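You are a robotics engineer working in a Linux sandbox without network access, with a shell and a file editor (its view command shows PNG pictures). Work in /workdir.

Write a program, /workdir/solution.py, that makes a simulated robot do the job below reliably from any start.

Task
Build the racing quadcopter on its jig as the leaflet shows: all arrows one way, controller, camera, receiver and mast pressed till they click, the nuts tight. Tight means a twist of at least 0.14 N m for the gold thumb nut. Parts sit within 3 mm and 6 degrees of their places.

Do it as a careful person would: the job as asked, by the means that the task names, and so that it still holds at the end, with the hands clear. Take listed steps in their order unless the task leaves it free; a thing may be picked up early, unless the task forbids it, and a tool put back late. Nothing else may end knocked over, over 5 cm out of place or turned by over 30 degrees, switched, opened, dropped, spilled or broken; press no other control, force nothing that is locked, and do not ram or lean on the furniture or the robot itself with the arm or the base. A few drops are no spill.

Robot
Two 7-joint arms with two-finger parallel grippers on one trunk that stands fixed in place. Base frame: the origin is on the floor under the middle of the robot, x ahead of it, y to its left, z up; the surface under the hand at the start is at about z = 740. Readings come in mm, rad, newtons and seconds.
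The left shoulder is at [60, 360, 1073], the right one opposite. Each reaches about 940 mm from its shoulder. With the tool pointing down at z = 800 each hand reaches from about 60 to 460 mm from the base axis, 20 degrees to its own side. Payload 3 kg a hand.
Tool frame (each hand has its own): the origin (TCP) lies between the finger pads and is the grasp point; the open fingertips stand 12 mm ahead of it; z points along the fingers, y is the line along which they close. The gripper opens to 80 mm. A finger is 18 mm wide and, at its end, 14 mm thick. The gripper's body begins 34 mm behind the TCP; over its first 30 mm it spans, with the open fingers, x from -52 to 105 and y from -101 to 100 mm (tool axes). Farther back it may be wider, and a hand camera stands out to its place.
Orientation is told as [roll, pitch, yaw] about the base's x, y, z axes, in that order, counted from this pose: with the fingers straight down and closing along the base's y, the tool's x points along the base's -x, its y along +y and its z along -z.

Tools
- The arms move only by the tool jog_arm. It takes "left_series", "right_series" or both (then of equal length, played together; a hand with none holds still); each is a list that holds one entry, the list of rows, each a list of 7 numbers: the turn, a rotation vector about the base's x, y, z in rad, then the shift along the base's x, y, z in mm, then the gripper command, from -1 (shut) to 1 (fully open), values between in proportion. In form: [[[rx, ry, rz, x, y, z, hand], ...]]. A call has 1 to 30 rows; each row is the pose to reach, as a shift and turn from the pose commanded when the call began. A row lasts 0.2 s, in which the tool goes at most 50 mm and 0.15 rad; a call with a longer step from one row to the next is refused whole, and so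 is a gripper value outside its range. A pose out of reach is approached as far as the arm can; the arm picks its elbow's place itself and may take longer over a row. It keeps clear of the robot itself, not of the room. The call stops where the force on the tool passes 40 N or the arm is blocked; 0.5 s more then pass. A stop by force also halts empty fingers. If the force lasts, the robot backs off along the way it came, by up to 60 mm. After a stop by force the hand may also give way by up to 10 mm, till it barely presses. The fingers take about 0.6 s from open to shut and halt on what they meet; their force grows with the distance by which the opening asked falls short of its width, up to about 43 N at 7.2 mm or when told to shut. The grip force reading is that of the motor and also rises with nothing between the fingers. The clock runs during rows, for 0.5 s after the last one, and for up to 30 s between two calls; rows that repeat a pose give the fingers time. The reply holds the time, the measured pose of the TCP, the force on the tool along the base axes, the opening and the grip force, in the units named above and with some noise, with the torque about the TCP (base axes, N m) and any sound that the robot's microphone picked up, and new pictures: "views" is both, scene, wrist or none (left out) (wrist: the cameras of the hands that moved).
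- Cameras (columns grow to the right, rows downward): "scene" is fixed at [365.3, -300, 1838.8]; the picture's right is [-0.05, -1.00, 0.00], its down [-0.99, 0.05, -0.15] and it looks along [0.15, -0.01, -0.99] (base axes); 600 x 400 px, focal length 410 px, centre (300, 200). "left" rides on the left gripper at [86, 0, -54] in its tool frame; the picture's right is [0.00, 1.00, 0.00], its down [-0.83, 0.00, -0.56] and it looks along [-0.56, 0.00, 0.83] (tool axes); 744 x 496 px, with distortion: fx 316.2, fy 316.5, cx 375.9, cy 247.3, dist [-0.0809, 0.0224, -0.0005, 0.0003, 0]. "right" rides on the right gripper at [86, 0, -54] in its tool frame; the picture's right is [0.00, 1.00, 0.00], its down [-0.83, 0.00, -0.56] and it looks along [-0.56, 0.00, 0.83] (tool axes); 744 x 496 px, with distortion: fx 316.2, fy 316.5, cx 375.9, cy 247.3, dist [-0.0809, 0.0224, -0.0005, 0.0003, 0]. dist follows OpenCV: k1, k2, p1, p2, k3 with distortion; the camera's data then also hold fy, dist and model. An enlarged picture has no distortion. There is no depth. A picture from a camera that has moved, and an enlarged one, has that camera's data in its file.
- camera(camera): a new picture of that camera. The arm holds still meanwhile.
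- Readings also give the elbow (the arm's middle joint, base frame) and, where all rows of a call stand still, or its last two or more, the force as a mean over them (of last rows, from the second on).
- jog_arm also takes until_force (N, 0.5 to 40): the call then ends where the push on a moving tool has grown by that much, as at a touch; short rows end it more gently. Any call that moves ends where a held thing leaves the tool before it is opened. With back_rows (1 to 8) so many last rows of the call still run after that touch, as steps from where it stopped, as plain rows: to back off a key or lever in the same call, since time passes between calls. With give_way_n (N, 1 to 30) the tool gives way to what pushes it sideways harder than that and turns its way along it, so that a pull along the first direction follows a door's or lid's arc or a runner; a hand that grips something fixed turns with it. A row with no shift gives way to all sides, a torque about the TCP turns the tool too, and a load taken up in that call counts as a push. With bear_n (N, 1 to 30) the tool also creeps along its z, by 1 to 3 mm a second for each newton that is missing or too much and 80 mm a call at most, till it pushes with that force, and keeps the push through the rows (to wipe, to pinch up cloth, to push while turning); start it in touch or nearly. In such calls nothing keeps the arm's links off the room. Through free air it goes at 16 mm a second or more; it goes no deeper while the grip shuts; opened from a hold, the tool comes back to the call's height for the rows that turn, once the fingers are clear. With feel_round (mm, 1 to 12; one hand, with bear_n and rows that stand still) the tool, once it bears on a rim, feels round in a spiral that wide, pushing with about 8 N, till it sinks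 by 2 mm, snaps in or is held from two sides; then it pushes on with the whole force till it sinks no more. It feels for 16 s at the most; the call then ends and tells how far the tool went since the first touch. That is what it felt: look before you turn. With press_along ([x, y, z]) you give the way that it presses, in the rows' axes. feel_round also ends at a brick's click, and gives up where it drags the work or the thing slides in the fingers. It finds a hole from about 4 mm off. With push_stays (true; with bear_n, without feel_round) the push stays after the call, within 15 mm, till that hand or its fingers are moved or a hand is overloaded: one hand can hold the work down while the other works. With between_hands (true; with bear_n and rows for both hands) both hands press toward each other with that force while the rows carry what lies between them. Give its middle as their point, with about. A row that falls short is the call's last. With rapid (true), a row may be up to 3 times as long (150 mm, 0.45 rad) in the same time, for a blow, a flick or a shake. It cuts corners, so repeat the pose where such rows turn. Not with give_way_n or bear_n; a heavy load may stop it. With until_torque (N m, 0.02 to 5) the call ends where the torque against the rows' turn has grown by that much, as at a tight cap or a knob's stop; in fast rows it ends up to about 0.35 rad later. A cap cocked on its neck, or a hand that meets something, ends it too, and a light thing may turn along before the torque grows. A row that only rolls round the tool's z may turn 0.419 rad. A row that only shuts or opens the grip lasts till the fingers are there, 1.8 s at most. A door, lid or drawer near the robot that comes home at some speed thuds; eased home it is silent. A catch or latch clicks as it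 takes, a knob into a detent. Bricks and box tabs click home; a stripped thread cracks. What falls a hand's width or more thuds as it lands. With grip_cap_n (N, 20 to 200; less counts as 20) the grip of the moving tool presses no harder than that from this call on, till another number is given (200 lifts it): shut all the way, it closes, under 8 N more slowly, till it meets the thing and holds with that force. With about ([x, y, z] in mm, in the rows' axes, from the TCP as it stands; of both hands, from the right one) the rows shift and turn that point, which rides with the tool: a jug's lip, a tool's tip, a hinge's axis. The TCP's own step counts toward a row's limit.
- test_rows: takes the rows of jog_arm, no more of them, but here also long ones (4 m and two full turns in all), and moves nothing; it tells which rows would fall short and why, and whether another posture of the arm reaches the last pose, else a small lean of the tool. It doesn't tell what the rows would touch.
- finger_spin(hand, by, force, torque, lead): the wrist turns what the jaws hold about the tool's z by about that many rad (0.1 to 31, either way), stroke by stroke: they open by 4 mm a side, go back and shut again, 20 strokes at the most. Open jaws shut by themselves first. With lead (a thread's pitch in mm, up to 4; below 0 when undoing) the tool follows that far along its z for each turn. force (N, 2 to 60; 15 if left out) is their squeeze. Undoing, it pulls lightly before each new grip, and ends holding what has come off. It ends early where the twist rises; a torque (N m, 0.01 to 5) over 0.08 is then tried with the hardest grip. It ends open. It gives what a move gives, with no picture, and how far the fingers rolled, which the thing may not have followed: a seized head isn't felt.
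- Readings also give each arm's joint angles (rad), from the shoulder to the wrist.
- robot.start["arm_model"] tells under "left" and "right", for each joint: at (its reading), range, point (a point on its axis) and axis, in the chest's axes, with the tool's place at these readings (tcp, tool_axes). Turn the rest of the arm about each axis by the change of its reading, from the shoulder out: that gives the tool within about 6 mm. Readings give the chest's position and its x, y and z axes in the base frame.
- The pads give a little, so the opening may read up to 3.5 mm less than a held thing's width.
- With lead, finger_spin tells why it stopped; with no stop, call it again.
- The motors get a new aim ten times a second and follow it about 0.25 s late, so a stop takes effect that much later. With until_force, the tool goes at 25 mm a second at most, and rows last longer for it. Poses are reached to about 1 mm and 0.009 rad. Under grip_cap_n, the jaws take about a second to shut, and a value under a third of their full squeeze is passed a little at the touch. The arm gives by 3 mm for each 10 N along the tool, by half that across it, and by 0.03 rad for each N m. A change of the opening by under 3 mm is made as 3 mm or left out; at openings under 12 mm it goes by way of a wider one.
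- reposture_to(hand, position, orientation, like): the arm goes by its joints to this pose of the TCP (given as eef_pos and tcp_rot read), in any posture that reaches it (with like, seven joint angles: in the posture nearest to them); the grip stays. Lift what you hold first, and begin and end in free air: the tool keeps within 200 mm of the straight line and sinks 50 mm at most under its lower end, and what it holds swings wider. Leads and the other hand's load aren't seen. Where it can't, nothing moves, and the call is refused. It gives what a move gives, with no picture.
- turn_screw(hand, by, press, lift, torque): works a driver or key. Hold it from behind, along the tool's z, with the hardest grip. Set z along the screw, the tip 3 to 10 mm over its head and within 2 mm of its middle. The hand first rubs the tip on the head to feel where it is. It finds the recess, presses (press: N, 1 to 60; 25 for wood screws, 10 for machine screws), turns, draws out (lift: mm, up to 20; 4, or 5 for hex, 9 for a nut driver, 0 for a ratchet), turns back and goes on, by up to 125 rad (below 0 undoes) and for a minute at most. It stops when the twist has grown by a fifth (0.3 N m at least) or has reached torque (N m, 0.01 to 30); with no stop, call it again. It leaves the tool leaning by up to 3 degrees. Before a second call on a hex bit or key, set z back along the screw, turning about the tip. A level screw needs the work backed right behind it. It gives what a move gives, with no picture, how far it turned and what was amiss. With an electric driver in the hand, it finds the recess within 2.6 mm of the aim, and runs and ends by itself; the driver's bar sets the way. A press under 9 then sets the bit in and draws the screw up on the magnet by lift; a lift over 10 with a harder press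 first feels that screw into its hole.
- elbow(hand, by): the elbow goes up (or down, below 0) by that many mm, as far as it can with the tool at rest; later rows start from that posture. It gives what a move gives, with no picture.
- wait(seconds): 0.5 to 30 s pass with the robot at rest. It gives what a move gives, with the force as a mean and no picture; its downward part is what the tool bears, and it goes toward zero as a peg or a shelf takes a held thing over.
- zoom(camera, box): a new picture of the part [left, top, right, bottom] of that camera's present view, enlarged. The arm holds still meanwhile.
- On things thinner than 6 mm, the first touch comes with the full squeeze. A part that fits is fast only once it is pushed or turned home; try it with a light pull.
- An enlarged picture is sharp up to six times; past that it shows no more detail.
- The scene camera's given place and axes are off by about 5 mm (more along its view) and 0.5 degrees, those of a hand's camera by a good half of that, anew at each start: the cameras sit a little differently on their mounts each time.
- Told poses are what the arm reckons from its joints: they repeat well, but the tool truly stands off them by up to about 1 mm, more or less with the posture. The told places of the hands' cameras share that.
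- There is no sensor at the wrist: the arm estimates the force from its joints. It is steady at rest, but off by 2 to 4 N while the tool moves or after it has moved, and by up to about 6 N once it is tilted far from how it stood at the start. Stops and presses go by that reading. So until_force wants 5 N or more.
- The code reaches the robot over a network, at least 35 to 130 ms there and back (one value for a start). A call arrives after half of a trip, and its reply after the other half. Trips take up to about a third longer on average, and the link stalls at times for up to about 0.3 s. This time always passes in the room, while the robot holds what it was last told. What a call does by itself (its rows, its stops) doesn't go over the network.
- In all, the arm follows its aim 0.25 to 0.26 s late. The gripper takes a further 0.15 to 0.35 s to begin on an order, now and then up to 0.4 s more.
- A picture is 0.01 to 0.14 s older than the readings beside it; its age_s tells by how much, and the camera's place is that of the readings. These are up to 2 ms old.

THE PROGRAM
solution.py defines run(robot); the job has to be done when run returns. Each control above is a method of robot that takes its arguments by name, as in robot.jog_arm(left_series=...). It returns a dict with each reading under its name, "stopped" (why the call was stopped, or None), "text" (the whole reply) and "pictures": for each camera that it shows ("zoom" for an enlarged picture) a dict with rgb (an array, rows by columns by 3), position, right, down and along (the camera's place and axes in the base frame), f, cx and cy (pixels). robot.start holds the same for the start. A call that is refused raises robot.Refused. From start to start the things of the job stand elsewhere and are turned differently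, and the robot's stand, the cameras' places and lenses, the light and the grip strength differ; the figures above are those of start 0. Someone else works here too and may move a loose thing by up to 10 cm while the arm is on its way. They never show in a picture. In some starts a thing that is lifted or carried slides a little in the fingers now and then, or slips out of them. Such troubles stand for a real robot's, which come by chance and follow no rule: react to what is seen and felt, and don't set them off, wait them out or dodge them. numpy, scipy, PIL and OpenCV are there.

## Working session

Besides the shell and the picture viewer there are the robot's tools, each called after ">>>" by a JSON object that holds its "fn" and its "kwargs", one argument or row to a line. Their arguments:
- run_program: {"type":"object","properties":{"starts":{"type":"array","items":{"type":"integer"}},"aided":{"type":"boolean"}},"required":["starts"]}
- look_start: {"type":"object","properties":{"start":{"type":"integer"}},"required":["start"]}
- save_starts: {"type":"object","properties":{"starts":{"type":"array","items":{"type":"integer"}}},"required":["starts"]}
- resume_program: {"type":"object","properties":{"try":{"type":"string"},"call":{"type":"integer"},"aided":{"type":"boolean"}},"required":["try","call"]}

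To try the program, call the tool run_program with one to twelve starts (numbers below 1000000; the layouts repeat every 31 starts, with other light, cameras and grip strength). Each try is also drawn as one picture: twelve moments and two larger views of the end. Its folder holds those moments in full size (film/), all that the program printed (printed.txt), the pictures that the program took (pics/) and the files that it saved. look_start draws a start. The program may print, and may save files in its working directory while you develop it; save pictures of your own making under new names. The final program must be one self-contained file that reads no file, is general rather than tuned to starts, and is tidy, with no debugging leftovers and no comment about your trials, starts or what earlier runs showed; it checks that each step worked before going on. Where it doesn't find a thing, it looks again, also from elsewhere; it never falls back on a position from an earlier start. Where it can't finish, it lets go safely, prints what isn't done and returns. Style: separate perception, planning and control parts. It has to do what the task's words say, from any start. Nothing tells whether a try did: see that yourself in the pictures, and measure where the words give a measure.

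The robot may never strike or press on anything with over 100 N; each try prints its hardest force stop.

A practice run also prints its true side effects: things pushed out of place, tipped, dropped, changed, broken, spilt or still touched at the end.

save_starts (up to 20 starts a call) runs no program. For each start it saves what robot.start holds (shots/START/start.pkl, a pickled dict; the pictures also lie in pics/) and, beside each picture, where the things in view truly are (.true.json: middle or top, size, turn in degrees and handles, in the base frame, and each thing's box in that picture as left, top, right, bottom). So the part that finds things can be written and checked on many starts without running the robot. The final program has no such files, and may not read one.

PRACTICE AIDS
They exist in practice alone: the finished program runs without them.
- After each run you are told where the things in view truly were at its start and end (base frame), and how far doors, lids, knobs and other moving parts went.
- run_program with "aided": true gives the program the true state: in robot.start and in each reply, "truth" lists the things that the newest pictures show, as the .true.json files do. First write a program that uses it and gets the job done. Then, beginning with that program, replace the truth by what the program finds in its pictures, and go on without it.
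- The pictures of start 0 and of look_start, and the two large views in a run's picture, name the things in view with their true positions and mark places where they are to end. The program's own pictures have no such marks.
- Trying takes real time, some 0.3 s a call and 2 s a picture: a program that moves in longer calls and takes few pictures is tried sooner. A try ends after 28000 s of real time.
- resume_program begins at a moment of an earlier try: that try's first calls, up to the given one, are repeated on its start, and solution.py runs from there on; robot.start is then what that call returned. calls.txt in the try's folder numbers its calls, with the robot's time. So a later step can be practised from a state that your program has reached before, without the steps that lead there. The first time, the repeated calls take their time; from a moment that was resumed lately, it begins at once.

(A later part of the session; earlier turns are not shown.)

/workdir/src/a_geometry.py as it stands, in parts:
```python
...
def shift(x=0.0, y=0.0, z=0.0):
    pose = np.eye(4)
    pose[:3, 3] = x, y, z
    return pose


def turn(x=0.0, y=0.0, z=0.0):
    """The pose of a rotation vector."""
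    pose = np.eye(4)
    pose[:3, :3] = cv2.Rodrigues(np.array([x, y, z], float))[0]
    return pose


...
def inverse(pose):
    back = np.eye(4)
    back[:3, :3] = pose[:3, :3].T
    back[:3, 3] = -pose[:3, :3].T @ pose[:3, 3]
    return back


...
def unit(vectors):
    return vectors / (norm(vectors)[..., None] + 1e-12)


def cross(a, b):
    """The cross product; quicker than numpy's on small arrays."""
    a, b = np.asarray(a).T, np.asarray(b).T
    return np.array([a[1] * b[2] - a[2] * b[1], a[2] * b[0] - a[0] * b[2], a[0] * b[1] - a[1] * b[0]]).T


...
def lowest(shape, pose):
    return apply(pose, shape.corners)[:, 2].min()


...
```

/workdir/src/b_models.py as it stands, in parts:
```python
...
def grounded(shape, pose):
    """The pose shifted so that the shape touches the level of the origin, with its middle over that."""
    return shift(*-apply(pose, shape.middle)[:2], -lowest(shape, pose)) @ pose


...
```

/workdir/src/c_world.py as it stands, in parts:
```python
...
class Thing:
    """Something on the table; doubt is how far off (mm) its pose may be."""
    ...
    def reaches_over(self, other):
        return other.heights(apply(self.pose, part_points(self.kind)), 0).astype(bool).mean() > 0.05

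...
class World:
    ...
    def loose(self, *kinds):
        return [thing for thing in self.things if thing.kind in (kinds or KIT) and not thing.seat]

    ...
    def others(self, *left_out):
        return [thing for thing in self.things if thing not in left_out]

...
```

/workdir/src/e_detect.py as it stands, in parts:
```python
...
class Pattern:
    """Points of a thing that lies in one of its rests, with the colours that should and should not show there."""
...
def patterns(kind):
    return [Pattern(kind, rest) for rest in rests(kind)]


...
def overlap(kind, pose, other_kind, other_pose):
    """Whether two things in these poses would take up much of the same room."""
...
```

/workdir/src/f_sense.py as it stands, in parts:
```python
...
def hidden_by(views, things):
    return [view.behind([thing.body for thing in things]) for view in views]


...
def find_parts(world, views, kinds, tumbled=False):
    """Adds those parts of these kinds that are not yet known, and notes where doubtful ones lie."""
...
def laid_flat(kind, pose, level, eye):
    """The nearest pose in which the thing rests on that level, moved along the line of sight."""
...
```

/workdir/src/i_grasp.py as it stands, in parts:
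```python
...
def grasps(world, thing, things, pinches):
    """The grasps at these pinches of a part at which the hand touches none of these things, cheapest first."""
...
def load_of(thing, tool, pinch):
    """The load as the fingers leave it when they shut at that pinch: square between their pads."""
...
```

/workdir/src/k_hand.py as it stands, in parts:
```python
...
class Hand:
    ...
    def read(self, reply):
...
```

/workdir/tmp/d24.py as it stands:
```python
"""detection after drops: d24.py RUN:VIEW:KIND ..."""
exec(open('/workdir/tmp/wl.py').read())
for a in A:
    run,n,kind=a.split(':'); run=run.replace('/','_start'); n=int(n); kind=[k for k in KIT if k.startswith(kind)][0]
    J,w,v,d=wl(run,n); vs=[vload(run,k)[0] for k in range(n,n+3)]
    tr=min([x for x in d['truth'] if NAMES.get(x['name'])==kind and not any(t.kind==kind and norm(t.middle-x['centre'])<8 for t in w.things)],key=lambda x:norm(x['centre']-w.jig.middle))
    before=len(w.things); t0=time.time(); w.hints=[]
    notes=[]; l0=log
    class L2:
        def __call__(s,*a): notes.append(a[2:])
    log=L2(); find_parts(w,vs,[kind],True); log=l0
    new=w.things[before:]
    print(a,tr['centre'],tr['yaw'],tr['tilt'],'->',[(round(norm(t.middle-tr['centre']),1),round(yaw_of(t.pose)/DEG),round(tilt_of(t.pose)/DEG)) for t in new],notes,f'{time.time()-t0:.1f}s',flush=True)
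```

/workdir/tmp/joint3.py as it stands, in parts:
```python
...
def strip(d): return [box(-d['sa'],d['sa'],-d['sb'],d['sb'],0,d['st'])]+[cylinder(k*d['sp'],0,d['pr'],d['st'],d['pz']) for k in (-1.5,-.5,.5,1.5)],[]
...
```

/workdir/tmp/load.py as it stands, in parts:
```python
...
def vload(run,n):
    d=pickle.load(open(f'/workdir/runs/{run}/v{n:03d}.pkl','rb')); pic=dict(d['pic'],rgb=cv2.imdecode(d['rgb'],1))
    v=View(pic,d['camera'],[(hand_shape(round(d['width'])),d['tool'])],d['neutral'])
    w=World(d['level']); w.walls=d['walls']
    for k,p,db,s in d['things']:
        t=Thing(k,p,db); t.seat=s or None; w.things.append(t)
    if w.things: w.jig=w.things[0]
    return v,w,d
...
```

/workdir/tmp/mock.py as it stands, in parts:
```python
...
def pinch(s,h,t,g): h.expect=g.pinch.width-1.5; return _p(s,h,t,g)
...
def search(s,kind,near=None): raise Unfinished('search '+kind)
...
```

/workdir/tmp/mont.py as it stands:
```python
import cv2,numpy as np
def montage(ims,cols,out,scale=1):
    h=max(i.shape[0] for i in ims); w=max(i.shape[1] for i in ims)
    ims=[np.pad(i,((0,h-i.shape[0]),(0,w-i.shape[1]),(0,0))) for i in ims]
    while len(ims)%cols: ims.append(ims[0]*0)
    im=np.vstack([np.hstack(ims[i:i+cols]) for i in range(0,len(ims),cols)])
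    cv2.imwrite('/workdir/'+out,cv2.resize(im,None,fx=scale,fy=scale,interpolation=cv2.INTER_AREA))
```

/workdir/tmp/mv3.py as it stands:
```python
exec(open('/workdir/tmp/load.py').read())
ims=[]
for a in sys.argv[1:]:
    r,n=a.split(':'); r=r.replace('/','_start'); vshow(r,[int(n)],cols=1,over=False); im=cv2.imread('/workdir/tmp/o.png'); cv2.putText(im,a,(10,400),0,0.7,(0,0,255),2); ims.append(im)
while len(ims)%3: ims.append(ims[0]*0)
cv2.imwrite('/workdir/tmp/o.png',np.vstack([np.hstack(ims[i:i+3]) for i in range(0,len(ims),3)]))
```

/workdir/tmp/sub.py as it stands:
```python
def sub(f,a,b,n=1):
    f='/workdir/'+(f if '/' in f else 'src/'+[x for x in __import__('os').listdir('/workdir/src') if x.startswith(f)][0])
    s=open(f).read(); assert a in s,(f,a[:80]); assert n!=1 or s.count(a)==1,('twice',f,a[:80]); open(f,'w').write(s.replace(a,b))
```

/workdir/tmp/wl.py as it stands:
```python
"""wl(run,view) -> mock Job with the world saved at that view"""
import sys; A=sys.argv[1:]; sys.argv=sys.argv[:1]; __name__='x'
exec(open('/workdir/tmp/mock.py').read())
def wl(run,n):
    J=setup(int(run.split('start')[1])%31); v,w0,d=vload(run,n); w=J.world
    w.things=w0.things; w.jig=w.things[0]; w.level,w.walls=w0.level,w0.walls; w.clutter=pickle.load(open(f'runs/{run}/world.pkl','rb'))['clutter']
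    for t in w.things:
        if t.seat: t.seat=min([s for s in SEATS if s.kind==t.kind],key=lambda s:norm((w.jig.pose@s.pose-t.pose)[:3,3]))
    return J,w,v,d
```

```bash
cd /workdir/tmp && export OMP_NUM_THREADS=1 && cat > e1.py <<'E'
from sub import sub
sub('b_', '''PROPPED = [(0, 1, -0.62), (0, -1, -0.62)]  # on an edge, against the studs
FALLEN = {  # the directions, in a part's frame, that can point down when it does not stand upright
    "bottom plate": [(0, 0, 1), (0, 1, 0.09), (0, -1, 0.09)], "deck plate": PROPPED, "top plate": PROPPED,
    "orange arm": ARM_FALLS, "white arm": ARM_FALLS,
''','''FALLEN = {  # the directions, in a part's frame, that can point down when it does not stand upright
    "bottom plate": [(0, 0, 1), (0, 1, 0.09), (0, -1, 0.09)], "orange arm": ARM_FALLS, "white arm": ARM_FALLS,
''')
sub('b_', '''    "nut": [(0, 0, 1), (0, 1, 0)], "mast": [(0, 1, -0.14), (0, 0, 1)]}
''','''    "nut": [(0, 0, 1), (0, 1, 0)], "mast": [(0, 1, -0.14), (0, 0, 1)]}
PROPPED = dict.fromkeys(("deck plate", "top plate"), [(0, 1, -0.62), (0, -1, -0.62)])  # likewise, against the studs
''')
sub('b_', '''@functools.cache
def rests(kind):
    """The poses in which a thing can come to rest over a level top; upright comes first."""
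    shape, poses = SHAPES[kind], []
    for down in unit(np.array([-UP] + FALLEN.get(kind, []), float)):
        axis = np.cross(down, -UP)
        axis = unit(axis) if axis.any() else np.array([1.0, 0, 0])
        poses.append(grounded(shape, turn(*axis * np.arccos(-down[2]))))
    return poses
''','''def tipped(kind, down):
    """A thing's pose on a level top when that direction of its own points down."""
    down = unit(np.array(down, float))
    axis = np.cross(down, -UP)
    axis = unit(axis) if axis.any() else np.array([1.0, 0, 0])
    return grounded(SHAPES[kind], turn(*axis * np.arccos(-down[2])))


@functools.cache
def rests(kind):
    """The poses in which a thing can lie on a level top; upright comes first."""
    return [tipped(kind, down) for down in [-UP] + FALLEN.get(kind, [])]
''')
sub('e_', '''    return [Pattern(kind, rest) for rest in rests(kind)]
''','''    return [Pattern(kind, rest) for rest in rests(kind) + [tipped(kind, down) for down in PROPPED.get(kind, [])]]
''')
sub('e_', '''    if other_kind in KIT and small.radius > 0.7 * large.radius and apart < min(small.radius * 0.6, 16):
''','''    if other_kind in KIT and 0.7 * large.radius < small.radius < 75 and apart < min(small.radius * 0.6, 16):
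''')
sub('f_', '''                    sunk = lowest(SHAPES[kind], entry.pose) < world.level - 1.5
                    overhead = entry.pose[:3, 3] + 1e4 * UP
                    pose = laid_flat(kind, entry.pose, world.level, overhead) if sunk else entry.pose
                    world.things.append(Thing(kind, pose, SECOND_LOOK if tumbled else FIRST_LOOK))
                    views = hidden_by(views, world.things[-1:]) if "plate" in kind else views
''','''                    thing = Thing(kind, entry.pose, SECOND_LOOK if tumbled else FIRST_LOOK)
                    if thing.low[2] < world.level - 1.5 and not thing.reaches_over(world.jig):
                        thing.put(laid_flat(kind, thing.pose, world.level, thing.middle + 1e4 * UP), thing.doubt)
                    world.things.append(thing)
                    views = hidden_by(views, [thing]) if "plate" in kind else views
''')
E
python3 e1.py; cd ..; python3 - <<'E'
exec(open('/workdir/tmp/load.py').read())
print({k:round(s.radius) for k,s in SHAPES.items()})
for a in ('deck plate','top plate'):
  for z in (18,20,22,24,26): print(a,z,overlap(a,shift(z=z),'bottom plate',shift(z=18)),overlap(a,shift(5,0,z)@turn(z=np.pi),'bottom plate',shift(z=18)))
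E
python3 tmp/d24.py 037/227:105:deck 037/233:120:deck 037/225:88:deck 037/227:93:deck 037/227:97:deck 027/115:50:deck 037/224:85:deck 027/119:122:top 027/121:119:top 030/170:50:deck 033/189:62:deck
```

```text
{'jig': 164, 'rack': 142, 'peg strip': 82, 'leaflet': 262, 'bottom plate': 84, 'orange arm': 69, 'white arm': 69, 'deck plate': 80, 'power board': 31, 'controller': 28, 'receiver': 23, 'camera': 21, 'standoff': 16, 'top plate': 80, 'nut': 12, 'mast': 28}
deck plate 18 True True
deck plate 20 False False
deck plate 22 False False
deck plate 24 False False
deck plate 26 False False
top plate 18 True True
top plate 20 True False
top plate 22 True False
top plate 24 False False
top plate 26 False False
037/227:105:deck [647.0, -123.0, 792.0] -90.0 68 -> [] [(array([ 648., -122.,  790.]), 0.52, 68), (array([641., -55., 808.]), 0.36, 69)] 18.9s
037/233:120:deck [651.0, -130.0, 791.0] -179.0 53 -> [(np.float64(1.4), -179, 53)] [(array([ 651., -130.,  790.]), 0.61, 53)] 8.0s
037/225:88:deck [631.0, -42.0, 791.0] -56.0 55 -> [] [(array([631., -42., 791.]), 0.53, 54), (array([631., -42., 790.]), 0.53, 54)] 18.6s
037/227:93:deck [642.0, -147.0, 795.0] 95.0 49 -> [(np.float64(1.1), 95, 49)] [(array([ 642., -147.,  796.]), 0.68, 49)] 10.4s
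037/227:97:deck [643.0, -151.0, 795.0] 88.0 50 -> [(np.float64(0.7), 88, 48)] [(array([ 644., -151.,  795.]), 0.67, 48)] 8.9s
027/115:50:deck [679.0, -166.0, 777.0] -64.0 35 -> [(np.float64(2.2), -64, 35)] [(array([ 678., -166.,  775.]), 0.65, 35)] 8.0s
037/224:85:deck [616.0, -116.0, 790.0] -29.0 26 -> [(np.float64(1.2), -29, 26)] [(array([ 617., -117.,  790.]), 0.82, 26)] 3.1s
027/119:122:top [658.0, -70.0, 807.0] -99.0 34 -> [(np.float64(0.9), -99, 33)] [(array([658., -69., 806.]), 0.79, 33)] 7.9s
027/121:119:top [670.0, -13.0, 782.0] -95.0 28 -> [(np.float64(3.9), -94, 28)] [(array([670., -13., 778.]), 0.68, 28)] 6.4s
030/170:50:deck [571.0, -143.0, 765.0] -149.0 10 -> [(np.float64(0.5), -149, 10)] [(array([ 571., -143.,  765.]), 0.8, 10)] 3.1s
033/189:62:deck [603.0, -34.0, 794.0] -19.0 16 -> [(np.float64(1.8), -20, 16)] [(array([603., -35., 793.]), 0.75, 16)] 2.7s
```

```bash
cd /workdir/tmp && export OMP_NUM_THREADS=1 && cat > e2.py <<'E'
from sub import sub
sub('e_', '''    if other_kind in KIT and 0.7 * large.radius < small.radius < 75 and apart < min(small.radius * 0.6, 16):
''','''    if "plate" in kind and "plate" in other_kind and abs(back[2, 3]) > 6:  # one lies over the other
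        return False
    if other_kind in KIT and small.radius > 0.7 * large.radius and apart < min(small.radius * 0.6, 16):
''')
sub('e_', '''        unusual = patterns(kind).index(pattern) >= USUAL_RESTS.get(kind, 1)
''','''        unusual = USUAL_RESTS.get(kind, 1) <= patterns(kind).index(pattern) < len(rests(kind))
''')
E
python3 e2.py; cd ..; python3 tmp/d24.py 037/227:105:deck 037/233:120:deck 037/225:88:deck 037/227:93:deck 037/227:97:deck 027/115:50:deck; cat tmp/d21.py; for a in "037_start227 105" "037_start233 120" "037_start225 88" "037_start227 93"; do set -- $a; echo == $a; python3 tmp/d21.py $1 $2 'deck plate' $2 $(($2+1)) $(($2+2)) 2>&1 | tail -12 | cut -c1-220; done
```

```text
037/227:105:deck [647.0, -123.0, 792.0] -90.0 68 -> [(np.float64(2.0), 94, 68)] [(array([ 648., -122.,  790.]), 0.6, 68)] 8.7s
037/233:120:deck [651.0, -130.0, 791.0] -179.0 53 -> [(np.float64(1.4), -179, 53)] [(array([ 651., -130.,  790.]), 0.69, 53)] 6.9s
037/225:88:deck [631.0, -42.0, 791.0] -56.0 55 -> [(np.float64(0.4), -56, 54)] [(array([631., -42., 791.]), 0.61, 54)] 7.7s
037/227:93:deck [642.0, -147.0, 795.0] 95.0 49 -> [(np.float64(1.1), 95, 49)] [(array([ 642., -147.,  796.]), 0.76, 49)] 7.0s
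037/227:97:deck [643.0, -151.0, 795.0] 88.0 50 -> [(np.float64(0.8), 88, 47)] [(array([ 644., -151.,  795.]), 0.75, 47)] 5.4s
027/115:50:deck [679.0, -166.0, 777.0] -64.0 35 -> [(np.float64(2.2), -64, 35)] [(array([ 678., -166.,  775.]), 0.65, 35)] 6.1s
exec(open('/workdir/tmp/wl.py').read())
run,n,kind=A[0],int(A[1]),A[2]
J,w,v,d=wl(run,n)
if len(A)>3:
    class L2:
        def __call__(s,*a): print(*a)
    vs=[vload(run,int(k))[0] for k in A[3:]]; l0=log; log=L2(); find_parts(w,vs,[kind],True); log=l0
t=min(w.loose(kind),key=lambda t:norm(t.middle-w.jig.middle)); print(t.middle,t.pose[2,:3],t.doubt,[(x['centre'],x['yaw'],x['tilt']) for x in d['truth'] if NAMES.get(x['name'])==kind])
for doubt in (t.doubt,0.4):
  t.put(t.pose,doubt); print('doubt',doubt)
  for ps in (PINCHES[kind],skew_pinches(t)):
    for p in ps:
        gs=grasps(w,t,w.others(t),[p]); ok=[(s,g) for g in gs for s in('right','left') if J.tactics.planners[s].arm.stretch(g.pose)<WRIST_REACH and J.tactics.can_take(s,g)]
        rel=[(s,g,J.tactics.first_release(t,g)) for s,g in ok]; rel=[r for r in rel if r[2]]
        sd=sum(any(J.tactics.set_downs(s,load_of(t,g.pose,g.pinch),g.pose,J.tactics.last_seat(t))) for s,g,r in rel[:3])
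        print(np.round(p.point),p.skew,round(p.width,1),'poses',len(list(pinch_poses(t.pose,p))),'alone',len(grasps(w,t,[],[p])),'free',len(gs),'take',len(ok),'rel',[r[2].turns for r in rel][:5],'sd',sd)
== 037_start227 105
doubt 0.4
[0. 0. 2.] False 58 poses 0 alone 0 free 0 take 0 rel [] sd 0
[10.  0.  2.] False 58 poses 0 alone 0 free 0 take 0 rel [] sd 0
[-10.   0.   2.] False 58 poses 0 alone 0 free 0 take 0 rel [] sd 0
[25.  0.  2.] False 58 poses 0 alone 0 free 0 take 0 rel [] sd 0
[-25.   0.   2.] False 58 poses 0 alone 0 free 0 take 0 rel [] sd 0
[ 0  0 14] False 46.1 poses 0 alone 0 free 0 take 0 rel [] sd 0
[ 0  0 14] False 46.1 poses 0 alone 0 free 0 take 0 rel [] sd 0
[ 0. 15. 14.] False 33.5 poses 36 alone 11 free 11 take 11 rel [] sd 0
[  0. -15.  14.] False 33.5 poses 36 alone 0 free 0 take 0 rel [] sd 0
[15.  0. 14.] False 33.5 poses 0 alone 0 free 0 take 0 rel [] sd 0
[-15.   0.  14.] False 33.5 poses 0 alone 0 free 0 take 0 rel [] sd 0
== 037_start233 120
doubt 0.4
[0. 0. 2.] False 58 poses 0 alone 0 free 0 take 0 rel [] sd 0
[10.  0.  2.] False 58 poses 0 alone 0 free 0 take 0 rel [] sd 0
[-10.   0.   2.] False 58 poses 0 alone 0 free 0 take 0 rel [] sd 0
[25.  0.  2.] False 58 poses 0 alone 0 free 0 take 0 rel [] sd 0
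[-25.   0.   2.] False 58 poses 0 alone 0 free 0 take 0 rel [] sd 0
[ 0  0 14] False 46.1 poses 0 alone 0 free 0 take 0 rel [] sd 0
[ 0  0 14] False 46.1 poses 0 alone 0 free 0 take 0 rel [] sd 0
[ 0. 15. 14.] False 33.5 poses 18 alone 18 free 18 take 25 rel [0, 0, 0, 0, 0] sd 3
[  0. -15.  14.] False 33.5 poses 18 alone 14 free 10 take 14 rel [0, 0, 0, 0, 0] sd 3
[15.  0. 14.] False 33.5 poses 0 alone 0 free 0 take 0 rel [] sd 0
[-15.   0.  14.] False 33.5 poses 0 alone 0 free 0 take 0 rel [] sd 0
== 037_start225 88
doubt 0.4
[0. 0. 2.] False 58 poses 0 alone 0 free 0 take 0 rel [] sd 0
[10.  0.  2.] False 58 poses 0 alone 0 free 0 take 0 rel [] sd 0
[-10.   0.   2.] False 58 poses 0 alone 0 free 0 take 0 rel [] sd 0
[25.  0.  2.] False 58 poses 0 alone 0 free 0 take 0 rel [] sd 0
[-25.   0.   2.] False 58 poses 0 alone 0 free 0 take 0 rel [] sd 0
[ 0  0 14] False 46.1 poses 18 alone 12 free 8 take 10 rel [0, 0, 0, 0, 0] sd 3
[ 0  0 14] False 46.1 poses 0 alone 0 free 0 take 0 rel [] sd 0
[ 0. 15. 14.] False 33.5 poses 18 alone 4 free 4 take 8 rel [0, 0, 0, 0] sd 3
[  0. -15.  14.] False 33.5 poses 18 alone 18 free 18 take 30 rel [0, 0, 0, 0, 0] sd 3
[15.  0. 14.] False 33.5 poses 0 alone 0 free 0 take 0 rel [] sd 0
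[-15.   0.  14.] False 33.5 poses 0 alone 0 free 0 take 0 rel [] sd 0
== 037_start227 93
doubt 0.4
[0. 0. 2.] False 58 poses 0 alone 0 free 0 take 0 rel [] sd 0
[10.  0.  2.] False 58 poses 0 alone 0 free 0 take 0 rel [] sd 0
[-10.   0.   2.] False 58 poses 0 alone 0 free 0 take 0 rel [] sd 0
[25.  0.  2.] False 58 poses 0 alone 0 free 0 take 0 rel [] sd 0
[-25.   0.   2.] False 58 poses 0 alone 0 free 0 take 0 rel [] sd 0
[ 0  0 14] False 46.1 poses 0 alone 0 free 0 take 0 rel [] sd 0
[ 0  0 14] False 46.1 poses 0 alone 0 free 0 take 0 rel [] sd 0
[ 0. 15. 14.] False 33.5 poses 18 alone 14 free 14 take 22 rel [0, 0, 0, 0, 0] sd 3
[  0. -15.  14.] False 33.5 poses 18 alone 18 free 18 take 23 rel [0, 0, 0, 0, 0] sd 3
[15.  0. 14.] False 33.5 poses 0 alone 0 free 0 take 0 rel [] sd 0
[-15.   0.  14.] False 33.5 poses 0 alone 0 free 0 take 0 rel [] sd 0
```

```bash
cd /workdir && export OMP_NUM_THREADS=1 && cat > tmp/d26.py <<'E'
exec(open('/workdir/tmp/wl.py').read())
run,n,kind='037_start227',105,'deck plate'
J,w,v,d=wl(run,n); vs=[vload(run,k)[0] for k in (105,106,107)]; find_parts(w,vs,[kind],True)
t=w.loose(kind)[0]; t.put(t.pose,0.4); print(t.pose, [x for x in d['truth'] if 'deck' in x['name']])
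for p in PINCHES[kind]:
  for g in grasps(w,t,w.others(t),[p]):
    l=load_of(t,g.pose,p); tool=inverse(l.hold); print(p.point,g.pose[:3,2],tool[:3,2],tool[2,1].round(2),round(g.cost,1))
E
python3 tmp/d26.py; python3 tmp/mv3.py 037/227:106 037/227:108 037/227:110 037/227:111 037/227:96 037/227:104; grep -n -E "inject|take deck|gripped|dropped|held deck|inspect deck" runs/037_start227/log.txt | tail -16 | cut -c1-200
```

```text
[[  -0.08   -0.37    0.93  637.74]
 [   0.98   -0.21   -0.   -124.62]
 [   0.19    0.91    0.38  785.72]
 [   0.      0.      0.      1.  ]] [{'name': 'grey deck plate', 'centre': [647.0, -123.0, 792.0], 'size': [155.0, 58.0, 22.0], 'yaw': -90.0, 'tilt': 68, 'foot_top_z': [761.0, 823.0]}]
(0, 15.25, 14) [ 0.24  0.21 -0.95] [-0.   -0.99 -0.13] 0.0 2.9
(0, 15.25, 14) [ 0.24  0.21 -0.95] [-0.   -0.99 -0.13] -0.0 2.9
(0, 15.25, 14) [ 0.42  0.21 -0.88] [-0.   -1.    0.06] 0.0 3.2
(0, 15.25, 14) [ 0.45  0.21 -0.87] [-0.  -1.   0.1] -0.0 3.2
(0, 15.25, 14) [ 0.55  0.2  -0.81] [-0.   -0.98  0.2 ] 0.0 3.4
(0, 15.25, 14) [-0.65  0.1  -0.75] [-0.   -0.46 -0.89] -0.0 3.9
(0, 15.25, 14) [-0.82 -0.06 -0.57] [-0.11 -0.21 -0.97] -0.11 3.9
(0, 15.25, 14) [ 0.63  0.2  -0.75] [-0.   -0.95  0.3 ] -0.0 4.0
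(0, 15.25, 14) [-0.76  0.07 -0.64] [-0.   -0.32 -0.95] -0.0 4.3
(0, 15.25, 14) [ 0.74  0.19 -0.64] [-0.   -0.89  0.45] -0.0 4.7
(0, 15.25, 14) [-0.83  0.05 -0.56] [-0.   -0.22 -0.98] -0.0 4.8
320: 698.3 inject deck plate [ 664. -169.  853.]
321: 698.3 dropped deck plate [ 664. -169.  853.]
334: 717.5 inspect deck plate 0.79 [-0.59 -0.15  2.31  0.1  -1.71  0.11]
335: 718.9 take deck plate right relay [ 0. 15. 14.] 2.8 [ 630.32 -150.71  795.12] 0 5 524
336: 724.1 gripped 32.3 33.5
337: 726.5 dropped deck plate [ 630. -151.  851.]
350: 743.9 inspect deck plate 0.76 [-5.95 -2.   12.47 -3.84 -9.38 -1.74]
351: 746.7 take deck plate right relay [ 0. 15. 14.] 2.72 [ 630.81 -153.19  794.26] 0 -2 524
352: 751.4 gripped 32.3 33.5
354: 753.8   held deck plate 0.91 [-0.35  0.15 -0.36  0.24 -0.36 -0.46] 0.91 [-0.34  0.15 -0.38  0.23 -0.32 -0.47]
356: 756.6   held deck plate 0.78 [ 0.05 -0.06 -0.01 -0.01  0.04 -0.04] 0.77 [ 0.05 -0.07 -0.01 -0.02  0.07 -0.05]
360: 768.3 inspect deck plate 0.81 [ 0.47  0.97 -0.13  0.03  0.   -0.43]
361: 769.9 take deck plate right direct [0. 0. 2.] 0.37 [425.27 -91.69 752.17] 0 -92 382
362: 776.6 gripped 57.0 58
364: 778.6   held deck plate 0.81 [ 0.03 -0.06 -0.09 -0.02  0.1  -0.04] 0.81 [ 0.04 -0.06 -0.1  -0.02  0.1  -0.03]
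365: 787.4 dropped deck plate [ 651. -120.  847.]
```

View /workdir/tmp/o.png

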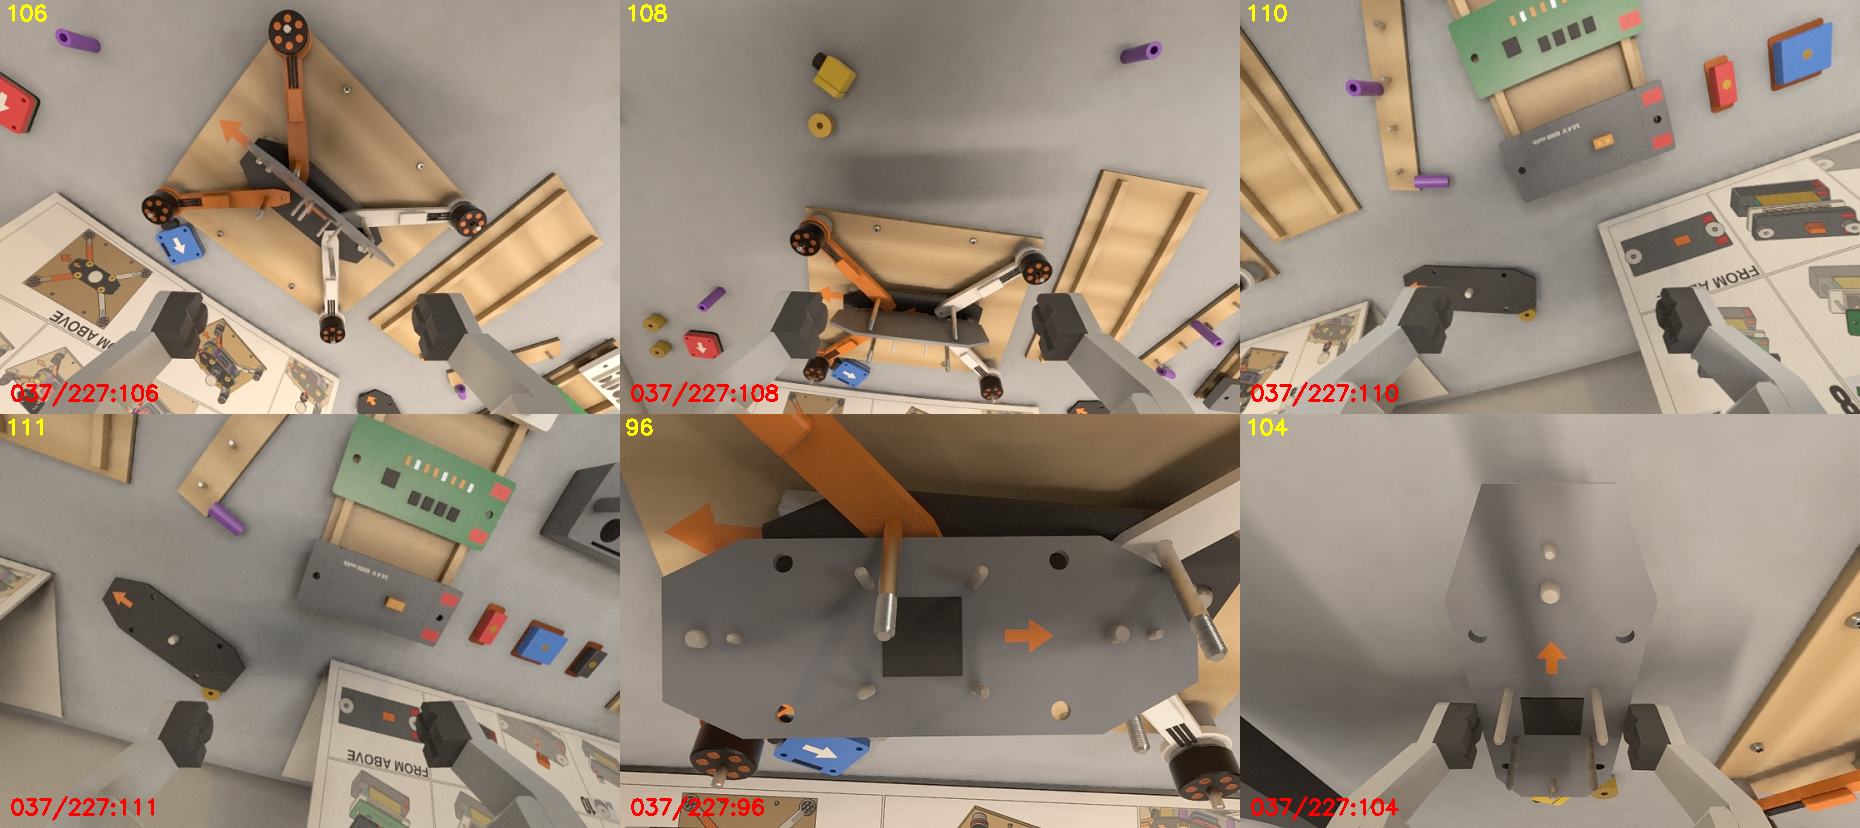

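```bash
cd /workdir/tmp && export OMP_NUM_THREADS=1 && cat > e3.py <<'E'
from sub import sub
sub('i_', '''    A skew load keeps its side down, or else is put down aslant, to settle or to roll on by itself.
''','''    A skew load keeps its side down. Failing that it is put down aslant, like a propped plate, to settle by itself.
''')
sub('i_', '''    attitudes += [(grounded(shape, load.thing.pose), 0, 3)] * load.pinch.skew
''','''    attitudes += [(grounded(shape, load.thing.pose), 0, 4)] * (load.pinch.skew or kind in PROPPED)
''')
E
python3 e3.py; cd ..; python3 tmp/d21.py 037_start227 105 'deck plate' 105 106 107 2>&1 | tail -12 | cut -c1-220; cat tmp/mock.py | head -120; grep -h "knocked\|on seat" runs/03[67]*/log.txt | sort | uniq -c | sort -rn | head -5; grep -l "knocked" runs/*/log.txt | head
```

```text
doubt 0.4
[0. 0. 2.] False 58 poses 0 alone 0 free 0 take 0 rel [] sd 0
[10.  0.  2.] False 58 poses 0 alone 0 free 0 take 0 rel [] sd 0
[-10.   0.   2.] False 58 poses 0 alone 0 free 0 take 0 rel [] sd 0
[25.  0.  2.] False 58 poses 0 alone 0 free 0 take 0 rel [] sd 0
[-25.   0.   2.] False 58 poses 0 alone 0 free 0 take 0 rel [] sd 0
[ 0  0 14] False 46.1 poses 0 alone 0 free 0 take 0 rel [] sd 0
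[ 0  0 14] False 46.1 poses 0 alone 0 free 0 take 0 rel [] sd 0
[ 0. 15. 14.] False 33.5 poses 36 alone 11 free 11 take 11 rel [0, 0, 0, 0, 0] sd 3
[  0. -15.  14.] False 33.5 poses 36 alone 0 free 0 take 0 rel [] sd 0
[15.  0. 14.] False 33.5 poses 0 alone 0 free 0 take 0 rel [] sd 0
[-15.   0.  14.] False 33.5 poses 0 alone 0 free 0 take 0 rel [] sd 0
"""kinematic stand-in for the robot: python3 tmp/mock.py [-v] layouts"""
exec(open('/workdir/tmp/load.py').read())
V='-v' in sys.argv
class L:
    t=0; notes=[]
    def __call__(s,*a):
        if a[0]=='take' and (a[3]!='direct' or abs(a[7])>8): s.notes.append(f"{a[1].replace(' ','')[:7]}:{a[2][0]}{dict(direct='',skew='~',relay='>')[a[3]]}"+(f"{a[7]}" if abs(a[7])>8 else '')+(f"!{a[9]}" if a[9]>688 else ''))
        if a[0]=='stroke': s.notes.append(f'HOE({a[1]},{norm(a[3]):.0f},{a[4]},{a[5]})')
        if V and a[0] in('take','set down','stroke','blocked','tidy'): print(*a,flush=True)
    def say(s,*a): print('   !',*a,flush=True)
    def __getattr__(s,k): return lambda *a:None
log=L(); LIMIT=99; SPINS=6; OFFSET=(0,0)
def jog(h,steps,**o):
    p0=h.pose; h.stopped=None
    for st in steps:
        q=h.arm.track(h.joints,moved(p0,np.array(st)))
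        if q is None or h.arm.slack(q)<-0.9: print('   ! IK fail',h.side,moved(p0,np.array(st))[:3,3]); break
        h.joints=q; h.pose=moved(p0,np.array(st))
    log.t+=.2*len(steps)+.6; h.width=h.opening if h.opening else h.expect
def use(h,tool,**a):
    h.stopped='torque asked for'
    if tool=='reposture_to':
        q=np.array(a['like']); log.t+=.9+1.31*np.abs(q-h.joints).max(); h.joints=q; h.pose=h.arm.forward(q)[0]; h.stopped=None
        if V and abs(q[2])>.1: print('   swivel',q[2])
Hand.jog=jog; Hand.use=use
_p=Handler.pinch
def pinch(s,h,t,g): h.expect=g.pinch.width-1.5; return _p(s,h,t,g)
Handler.pinch=pinch
def inspect(s,h,t):
    t.put(t.pose,.4)
    for o in s.world.loose():
        if o.doubt>1 and norm(o.middle-t.middle)<45: o.put(o.pose,.8)
    return True
Scout.inspect=inspect; Scout.measure_load=lambda s,h,v=None:True; Scout.finds_seated=lambda *a:True; Scout.take_stock=lambda *a:None
Handler.press_home=lambda *a:True
def search(s,kind,near=None): raise Unfinished('search '+kind)
Scout.search=search
def again(s,t,near):
    if not s.look_at(near): print('   ! no view',near)
    t.put(t.pose,1.5)
Scout.find_again=again; Scout.review=lambda s,t:t.put(t.pose,1.5)
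class FV:
    def behind(s,b): return s
Hand.look=lambda h,a=None:FV(); build_fit=lambda w,v:Fit(w.jig.pose,1)
def setup(n):
    global J
    class R: start=pickle.load(open(f'shots/{n}/start.pkl','rb'))
    J=Job(R); d=pickle.load(open(f'worlds/{n}.pkl','rb')); w=J.world
    w.things=[Thing(*t) for t in d['things']]; w.jig=w.things[0]; w.level,w.walls,w.clutter=d['level'],d['walls'],d['clutter']
    for h in J.rig.hands.values(): h.pose=PARKS[h.side]; h.joints=h.arm.posture(h.pose)
    J.rig.working=None
    return J
if __name__=='__main__':
  for n in [int(a) for a in sys.argv[1:] if a[0]!='-']:
    setup(n); t0=time.time(); log.t=0; log.notes=[]; print('==',n,flush=True)
    try:
        J.build()
        J.withdraw()
    except Unfinished as e: print('   FAILED',e,20-len(J.world.open_seats()))
    print('  ',' '.join(log.notes),f'sim {log.t:.0f} cpu {time.time()-t0:.0f}',flush=True)
      1 1189.1   on seat? white arm 0.82 0.76
      1 1189.1   on seat? white arm 0.74 0.77
      1 1189.1   on seat? orange arm 0.74 0.73
      1 1189.1   on seat? orange arm 0.67 0.65
      1 1169.4   on seat? white arm 0.79 0.78
```

```bash
cd /workdir && cat devlog.py | head -60; head -c 1200 runs/034_start202/calls.txt; ls runs/034_start202; cat runs/034_start202/printed.txt | head; grep -h -o -E "the force on the tool passed[^\"']{0,60}|passed 40[^\"']{0,60}" runs/03[0-7]*/calls_log.txt | sort | uniq -c | head
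```

```text
import pickle, time, numpy as np
class Log:
    def __init__(s): s.f=open('log.txt','w'); s.c=open('calls_log.txt','w'); s.t=0; s.n=0; s.calls=0; s.truth=None; s.t0=time.time(); s.keep=False; s.seen={}
    def __call__(s,*a):
        line=f'{s.t:6.1f} '+' '.join(map(str,a)); print(line,file=s.f,flush=True); print(line,file=s.c,flush=True)
    def say(s,*a): s(*a); print(f'{s.t:.0f}',*a)
    def call(s,hand,rows,options):
        print(f'   jog {hand.side} n={len(rows)} last={np.round(rows[-1],2)} {options}',file=s.c)
    def reply(s,hand,reply):
        s.t=reply['t']; s.truth=reply.get('truth')
        extra=[l for l in reply['text'].split('\n') if not l.startswith(('t:','left_','right_','chest')) and 'joints allow' not in l and not l.startswith('stops so far')]
        print(f'   -> {s.t:.1f} {hand.side[0]} {hand.pose[:3,3].round(2)} F{hand.force} w{hand.width} q{hand.joints[[2,6]]}',(reply['stopped'] or '').split('; the comm')[0],[e for e in extra if e and e!=reply['stopped']] or '',{k:v for k,v in reply.items() if 'allow' not in k and '_mean' not in k and not k.startswith(('stop','the ')) and k not in('stopped','text','t','pictures','truth','arm_model') and not k.startswith(('chest',)) and k.split('_',1)[-1] not in('eef_pos','tcp_rot','force','wrist_torque','width','finger_force','joint angles','elbow')} or '',file=s.c,flush=True)
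    def view(s,hand,view,picture):
        s.n+=1; w=s.world
        pickle.dump(dict(pic={k:v for k,v in picture.items() if k!='rgb'},rgb=__import__('cv2').imencode('.png',view.rgb)[1],camera=view.camera,tool=hand.pose,width=hand.width,side=hand.side,neutral=hand.neutral,t=s.t,truth=s.seen,
            things=[(t.kind,t.pose,t.doubt,bool(t.seat)) for t in w.things],level=w.level,walls=w.walls,load=hand.load and (hand.load.thing.kind,hand.load.hold)),open(f'v{s.n:03d}.pkl','wb'))
        print(f'   view {s.n}',file=s.c); print(f'   view {s.n}',file=s.f)
    def dump(s,w):
        pickle.dump(dict(things=[(t.kind,t.pose,t.doubt) for t in w.things],level=w.level,walls=w.walls,clutter=w.clutter,truth=s.truth),open('world.pkl','wb'))
1 2.6 s reposture_to
2 4.6 s reposture_to
3 6.1 s jog_arm
4 6.1 s camera
5 8.6 s reposture_to
6 10.4 s reposture_to
7 11.2 s jog_arm
8 11.3 s camera
9 13.6 s reposture_to
10 15.2 s jog_arm
11 15.2 s camera
12 16.6 s reposture_to
13 17.3 s jog_arm
14 17.4 s camera
15 17.5 s zoom
16 20.8 s reposture_to
17 22.6 s reposture_to
18 23.4 s jog_arm
19 23.4 s camera
20 25.8 s reposture_to
21 26.6 s jog_arm
22 26.6 s camera
23 28.1 s reposture_to
24 28.9 s jog_arm
25 28.9 s camera
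26 31.2 s reposture_to
27 32.0 s jog_arm
28 32.0 s camera
29 32.1 s zoom
30 49.0 s reposture_to
31 49.8 s jog_arm
32 49.9 s zoom
33 51.2 s reposture_to
34 52.6 s jog_arm
35 53.5 s jog_arm
36 54.9 s jog_arm
37 56.0 s jog_arm
38 57.2 s jog_arm
39 58.0 s jog_arm
40 58.1 s zoom
41 60.0 s reposture_to
42 60.9 s reposture_to
43 61.0 s zoom
44 62.1 s jog_arm
45 63.2 s jog_arm
46 64.2 s jog_arm
47 65.4 s jog_arm
48 66.2 s jog_arm
49 68.1 s jog_arm
50 70.3 s reposture_to
51 71.3 s reposture_to
52 72.1 s jog_arm
53 72.1 s zoom
54 73.3 s reposture_to
55 74.9 s jog_arm
56 76.5 s jog_arm
57 77.9 s jog_arm
58 79.0 s jog_arm
59 80.2 s jog_arm
60 81.0 s jog_arm
61 81.0 s zoom
62 83.2 s reposture_to
63 84.1 s reposture_to
64 84.2 scalls.txt
film
film.png
pics
printed.txt
solution.py
     10 the force on the tool passed its limit at 40 N (the readings are from after the stop)  
      5 the force on the tool passed its limit at 40 N (the readings are from after the stop); t
      1 the force on the tool passed its limit at 45 N (the readings are from after the stop) [
```

```bash
cd /workdir && python3 - <<'E'
import glob,re
for f in sorted(glob.glob('runs/03[0-7]*/calls_log.txt')+glob.glob('runs/029*/calls_log.txt')):
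    L=open(f).read().split('\n')
    for i,l in enumerate(L):
        if 'passed its limit' in l:
            ctx=[x for x in L[max(0,i-40):i] if not x.startswith('   ')][-1:]
            nx=[x for x in L[i:i+30] if not x.startswith('   ')][:1]
            print(f.split('/')[1],'|',ctx[0][:70] if ctx else '','|',L[i-1].strip()[:110],'|',re.search(r'F\[.*?\]',l)[0],'|',nx[0][:60] if nx else '')
E
```

```text
029_start162 |  915.7   held nut 0.86 [ 0.87  0.01  0.34  0.61 -0.27 -0.01] 0.88 [ 0. | jog right n=1 last=[ 660.61 -305.27  765.21    0.09    0.67    0.      1.97    0.01    0.51   -0.71] swing | F[-1.6 -2.2  3.1] |  918.9 travel right stopped (right hand): the force on the tTraceback (most recent call last):
  File "<stdin>", line 8, in <module>
TypeError: 'NoneType' object is not subscriptable
```

```bash
cd /workdir && python3 - <<'E'
import glob,re
for f in sorted(glob.glob('runs/03[0-7]*/calls_log.txt')+glob.glob('runs/029*/calls_log.txt')):
    L=open(f).read().split('\n')
    for i,l in enumerate(L):
        if 'passed its limit' in l and l.startswith('   ->'):
            ctx=[x for x in L[max(0,i-40):i] if not x.startswith('   ')][-1:]
            nx=[x for x in L[i:i+30] if not x.startswith('   ')][:1]
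            print(f.split('/')[1],'|',ctx[0][:60] if ctx else '','|',L[i-1].strip()[:100],'|',re.search(r'F\[.*?\]',l)[0],'|',nx[0][:50] if nx else '')
E
```

```text
029_start162 |  915.7   held nut 0.86 [ 0.87  0.01  0.34  0.61 -0.27 -0.01] | jog right n=1 last=[ 660.61 -305.27  765.21    0.09    0.67    0.      1.97    0.01    0.51   -0.71] | F[-1.6 -2.2  3.1] |  918.9 travel right stopped (right hand): the forc
029_start162 |  918.9 travel right stopped (right hand): the force on the t | jog right n=1 last=[ 668.82 -293.74  787.17    0.08    0.63    0.02    1.96    0.03    0.54    0.11] | F[-0.2 -0.7  1.3] |  922.0 travel right stopped (right hand): the forc
029_start162 |  922.0 travel right stopped (right hand): the force on the t | jog right n=1 last=[ 625.74 -305.67  765.21    0.09    0.6     0.      2.11    0.02    0.44   -0.19] | F[-0.1 -0.3  0.4] |  924.3 travel right stopped (right hand): the forc
029_start162 |  929.7 travel right True [ 659. -299.  803.] [ 661. -305.  7 | jog right n=1 last=[ 660.3  -302.13  783.87    0.05    0.62    0.04    2.01    0.04    0.5     0.33] | F[-1.8  3.7 -0.9] |  932.5 travel right stopped (right hand): the forc
029_start162 |  932.5 travel right stopped (right hand): the force on the t | jog right n=1 last=[ 625.74 -305.67  765.21    0.09    0.6     0.      2.11    0.02    0.44   -0.19] | F[-0.3  3.1  0.4] |  935.0 travel right stopped (right hand): the forc
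029_start162 |  935.0 travel right stopped (right hand): the force on the t | jog right n=1 last=[ 625.38 -306.41  765.21    0.09    0.6     0.      2.12    0.02    0.42    0.86] | F[-0.5  3.8 -0.6] |  937.8 travel right stopped (right hand): the forc
029_start162 |  937.8 travel right stopped (right hand): the force on the t | jog right n=1 last=[ 671.78 -160.97  883.84    0.31    0.52    0.      1.85    0.04    0.78    0.02] | F[-1.2 -4.  -4.5] |  940.1 travel right stopped (right hand): the forc
029_start163 | 1455.0   held nut 0.41 [ 0.4  -0.43  0.32 -0.03  0.67  0.02] | jog right n=1 last=[ 483.08 -104.51  765.51    0.54    0.5     0.      2.25    0.1     0.57    0.28] | F[ 0.2  3.3 -1. ] | 1457.7 travel right stopped (right hand): the forc
029_start163 | 1457.7 travel right stopped (right hand): the force on the t | jog right n=1 last=[ 482.97 -106.03  765.51    0.53    0.49    0.      2.28    0.28    0.52    0.62] | F[-1.   1.4 -2.9] | 1460.2 travel right stopped (right hand): the forc
029_start163 | 1460.2 travel right stopped (right hand): the force on the t | jog right n=1 last=[ 483.08 -139.51  765.51    0.47    0.48    0.      2.31    0.08    0.55    0.23] | F[ 1.9  1.8 -0.4] | 1462.5 travel right stopped (right hand): the forc
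029_start163 | 1462.5 travel right stopped (right hand): the force on the t | jog right n=1 last=[ 482.97 -141.03  765.51    0.47    0.47    0.      2.34    0.27    0.5     0.57] | F[0.6 2.1 0.1] | 1464.9 travel right stopped (right hand): the forc
029_start163 | 1464.9 travel right stopped (right hand): the force on the t | jog right n=1 last=[ 483.08 -104.51  765.51    0.54    0.5     0.      2.25    0.1     0.57    0.28] | F[1.8 3.2 3. ] | 1467.1 travel right stopped (right hand): the forc
029_start163 | 1467.1 travel right stopped (right hand): the force on the t | jog right n=1 last=[ 482.97 -106.03  765.51    0.53    0.49    0.      2.28    0.28    0.52    0.62] | F[-0.6  3.7  6. ] | 1469.4 travel right stopped (right hand): the forc
029_start163 | 1469.4 travel right stopped (right hand): the force on the t | jog right n=1 last=[ 483.08 -139.51  765.51    0.47    0.48    0.      2.31    0.08    0.55    0.23] | F[-0.3  1.7  4.4] | 1471.7 travel right stopped (right hand): the forc
029_start163 | 1471.7 travel right stopped (right hand): the force on the t | jog right n=1 last=[ 482.97 -141.03  765.51    0.47    0.47    0.      2.34    0.27    0.5     0.57] | F[ 0.5  2.  -3.5] | 1473.9 travel right stopped (right hand): the forc
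029_start163 | 1478.2   held nut 0.3 [ 0.27  0.2  -0.05  0.05 -0.68  0.03]  | jog right n=1 last=[ 480.1  -105.2   762.95    0.54    0.5     0.      2.29    0.1     0.5     0.27] | F[1.4 4.4 2.6] | 1481.5 travel right stopped (right hand): the forc
029_start163 | 1481.5 travel right stopped (right hand): the force on the t | jog right n=1 last=[ 480.04 -105.13  762.95    0.54    0.49    0.      2.31    0.26    0.45    0.64] | F[0.2 2.8 3.1] | 1483.9 travel right stopped (right hand): the forc
029_start163 | 1483.9 travel right stopped (right hand): the force on the t | jog right n=1 last=[ 480.1  -140.2   762.95    0.48    0.47    0.      2.35    0.08    0.47    0.22] | F[-1.4  3.   4.9] | 1486.3 travel right stopped (right hand): the forc
029_start163 | 1486.3 travel right stopped (right hand): the force on the t | jog right n=1 last=[ 480.04 -140.13  762.95    0.48    0.46    0.      2.37    0.26    0.43    0.58] | F[ 0.  -0.3  7.7] | 1488.6 travel right stopped (right hand): the forc
029_start163 | 1488.6 travel right stopped (right hand): the force on the t | jog right n=1 last=[ 480.1  -105.2   762.95    0.54    0.5     0.      2.29    0.1     0.5     0.27] | F[0.5 2.1 6.2] | 1490.8 travel right stopped (right hand): the forc
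029_start163 | 1490.8 travel right stopped (right hand): the force on the t | jog right n=1 last=[ 480.04 -105.13  762.95    0.54    0.49    0.      2.31    0.26    0.45    0.64] | F[-1.1  1.6  2.9] | 1493.0 travel right stopped (right hand): the forc
029_start163 | 1493.0 travel right stopped (right hand): the force on the t | jog right n=1 last=[ 480.1  -140.2   762.95    0.48    0.47    0.      2.35    0.08    0.47    0.22] | F[-0.2  1.4  6.1] | 1495.3 travel right stopped (right hand): the forc
029_start163 | 1495.3 travel right stopped (right hand): the force on the t | jog right n=1 last=[ 480.04 -140.13  762.95    0.48    0.46    0.      2.37    0.26    0.43    0.58] | F[0.  1.1 8.1] | 1497.6 travel right stopped (right hand): the forc
029_start163 | 1497.6 travel right stopped (right hand): the force on the t | jog right n=1 last=[ 608.17 -123.83  872.47    0.38    0.62    0.      1.65    0.08    1.28    0.17] | F[0.4 3.4 0.4] | 1500.1 dropped nut [ 535. -109.  815.]
029_start163 | 1542.2   held nut 0.52 [ 1.41  0.12 -0.05  0.11  1.41 -0.01] | jog right n=1 last=[ 572.76 -125.02  881.46    0.43    0.29    0.      2.29   -0.16    0.39    0.57] | F[ 2.2  2.6 -0.3] | 1543.7 dropped nut [ 464. -144.  846.]
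030_start167 |  228.0 set down orange arm [ 606.73 -488.46  739.54] -27 -44 | jog right n=1 last=[ 0.    0.    0.    0.    0.    0.   -0.38] {'grip_cap_n': 60.0} | F[2.1 1.  0.7] |  238.5   close orange arm 0.85 0.84 0.1
030_start173 |  285.3 take white arm right direct [46.  0.  2.] 0.34 [ 452. | jog right n=4 last=[-0.   -0.   -0.   -0.18 -0.02 -3.88 -0.29] {'until_force': 5} | F[ 0.8 -3.   2.1] |  291.1 gripped 14.4 15.4
036_start221 |  111.2 set down nut [ 515.02 -325.5   739.48] -15 10 | jog right n=3 last=[-0.    0.01 -0.    0.31  0.24 -3.52 -1.  ] {'until_force': 6} | F[0.3 0.2 0.2] |  122.6   close bottom plate 0.9 0.9 0.1
036_start223 |  357.9   held orange arm 0.85 [-0.1  -0.2  -0.53 -0.13  0.04 | jog right n=5 last=[  0.     0.     0.    -5.3  -39.65   5.    -0.26] {} | F[-2.5  7.3  3.4] |  374.5 inject orange arm [603. -70. 805.]
036_start226 |  762.0   held orange arm 0.79 [ 0.02  0.25 -0.2  -0.02  0.05 | jog right n=1 last=[ 595.35 -291.47  832.95   -0.55    0.49    0.65    2.23   -0.54    0.59   -3.43] | F[-9.   2.4  2.8] |  764.0 travel right stopped (right hand): the forc
036_start226 |  785.6   held orange arm 0.79 [ 0.18  0.24 -0.13  0.02  0.06 | jog right n=1 last=[ 595.1  -291.76  833.06   -0.56    0.48    0.65    2.24   -0.54    0.58   -3.44] | F[-0.2 -0.2 -0.7] |  787.2 travel right stopped (right hand): the forc
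036_start226 |  808.4   held orange arm 0.78 [-0.2  -0.16 -0.06 -0.01 -0.12 | jog right n=1 last=[ 595.36 -291.41  832.64   -0.56    0.49    0.65    2.23   -0.54    0.58   -3.42] | F[-8.5  2.6  2.8] |  810.0 travel right stopped (right hand): the forc
036_start226 |  832.8   held orange arm 0.79 [-0.12  0.43 -0.22 -0.02 -0.02 | jog right n=1 last=[ 595.28 -291.62  833.58   -0.55    0.48    0.65    2.23   -0.54    0.59   -3.44] | F[-1.9  1.1 -0.9] |  834.4 travel right stopped (right hand): the forc
036_start228 |  356.7   held orange arm 0.85 [ 0.01 -0.35  0.1   0.04  0.03 | jog right n=1 last=[ 603.68 -184.38  803.97    0.25    0.77    0.      1.6     0.21    1.34   -0.64] | F[-0.1  4.1  0.6] |  362.3 travel right stopped (right hand): the forc
037_start230 |  173.9 set down bottom plate [ 398.63 -133.19  739.27] 0 120 | jog left n=1 last=[0.   0.   0.   0.   0.   0.   0.68] {'grip_cap_n': 60.0} | F[ 0.5 -0.4 -0.7] |  191.4   close bottom plate 0.87 0.85 0.2
037_start233 |  967.2 take deck plate right direct [0. 0. 2.] 0.33 [ 460.81 | jog right n=8 last=[-0.   -0.   -0.01  0.11  0.01 -7.11  0.77] {'until_force': 5} | F[ 0.  -1.2  2.3] |  973.3 gripped 57.1 58
```

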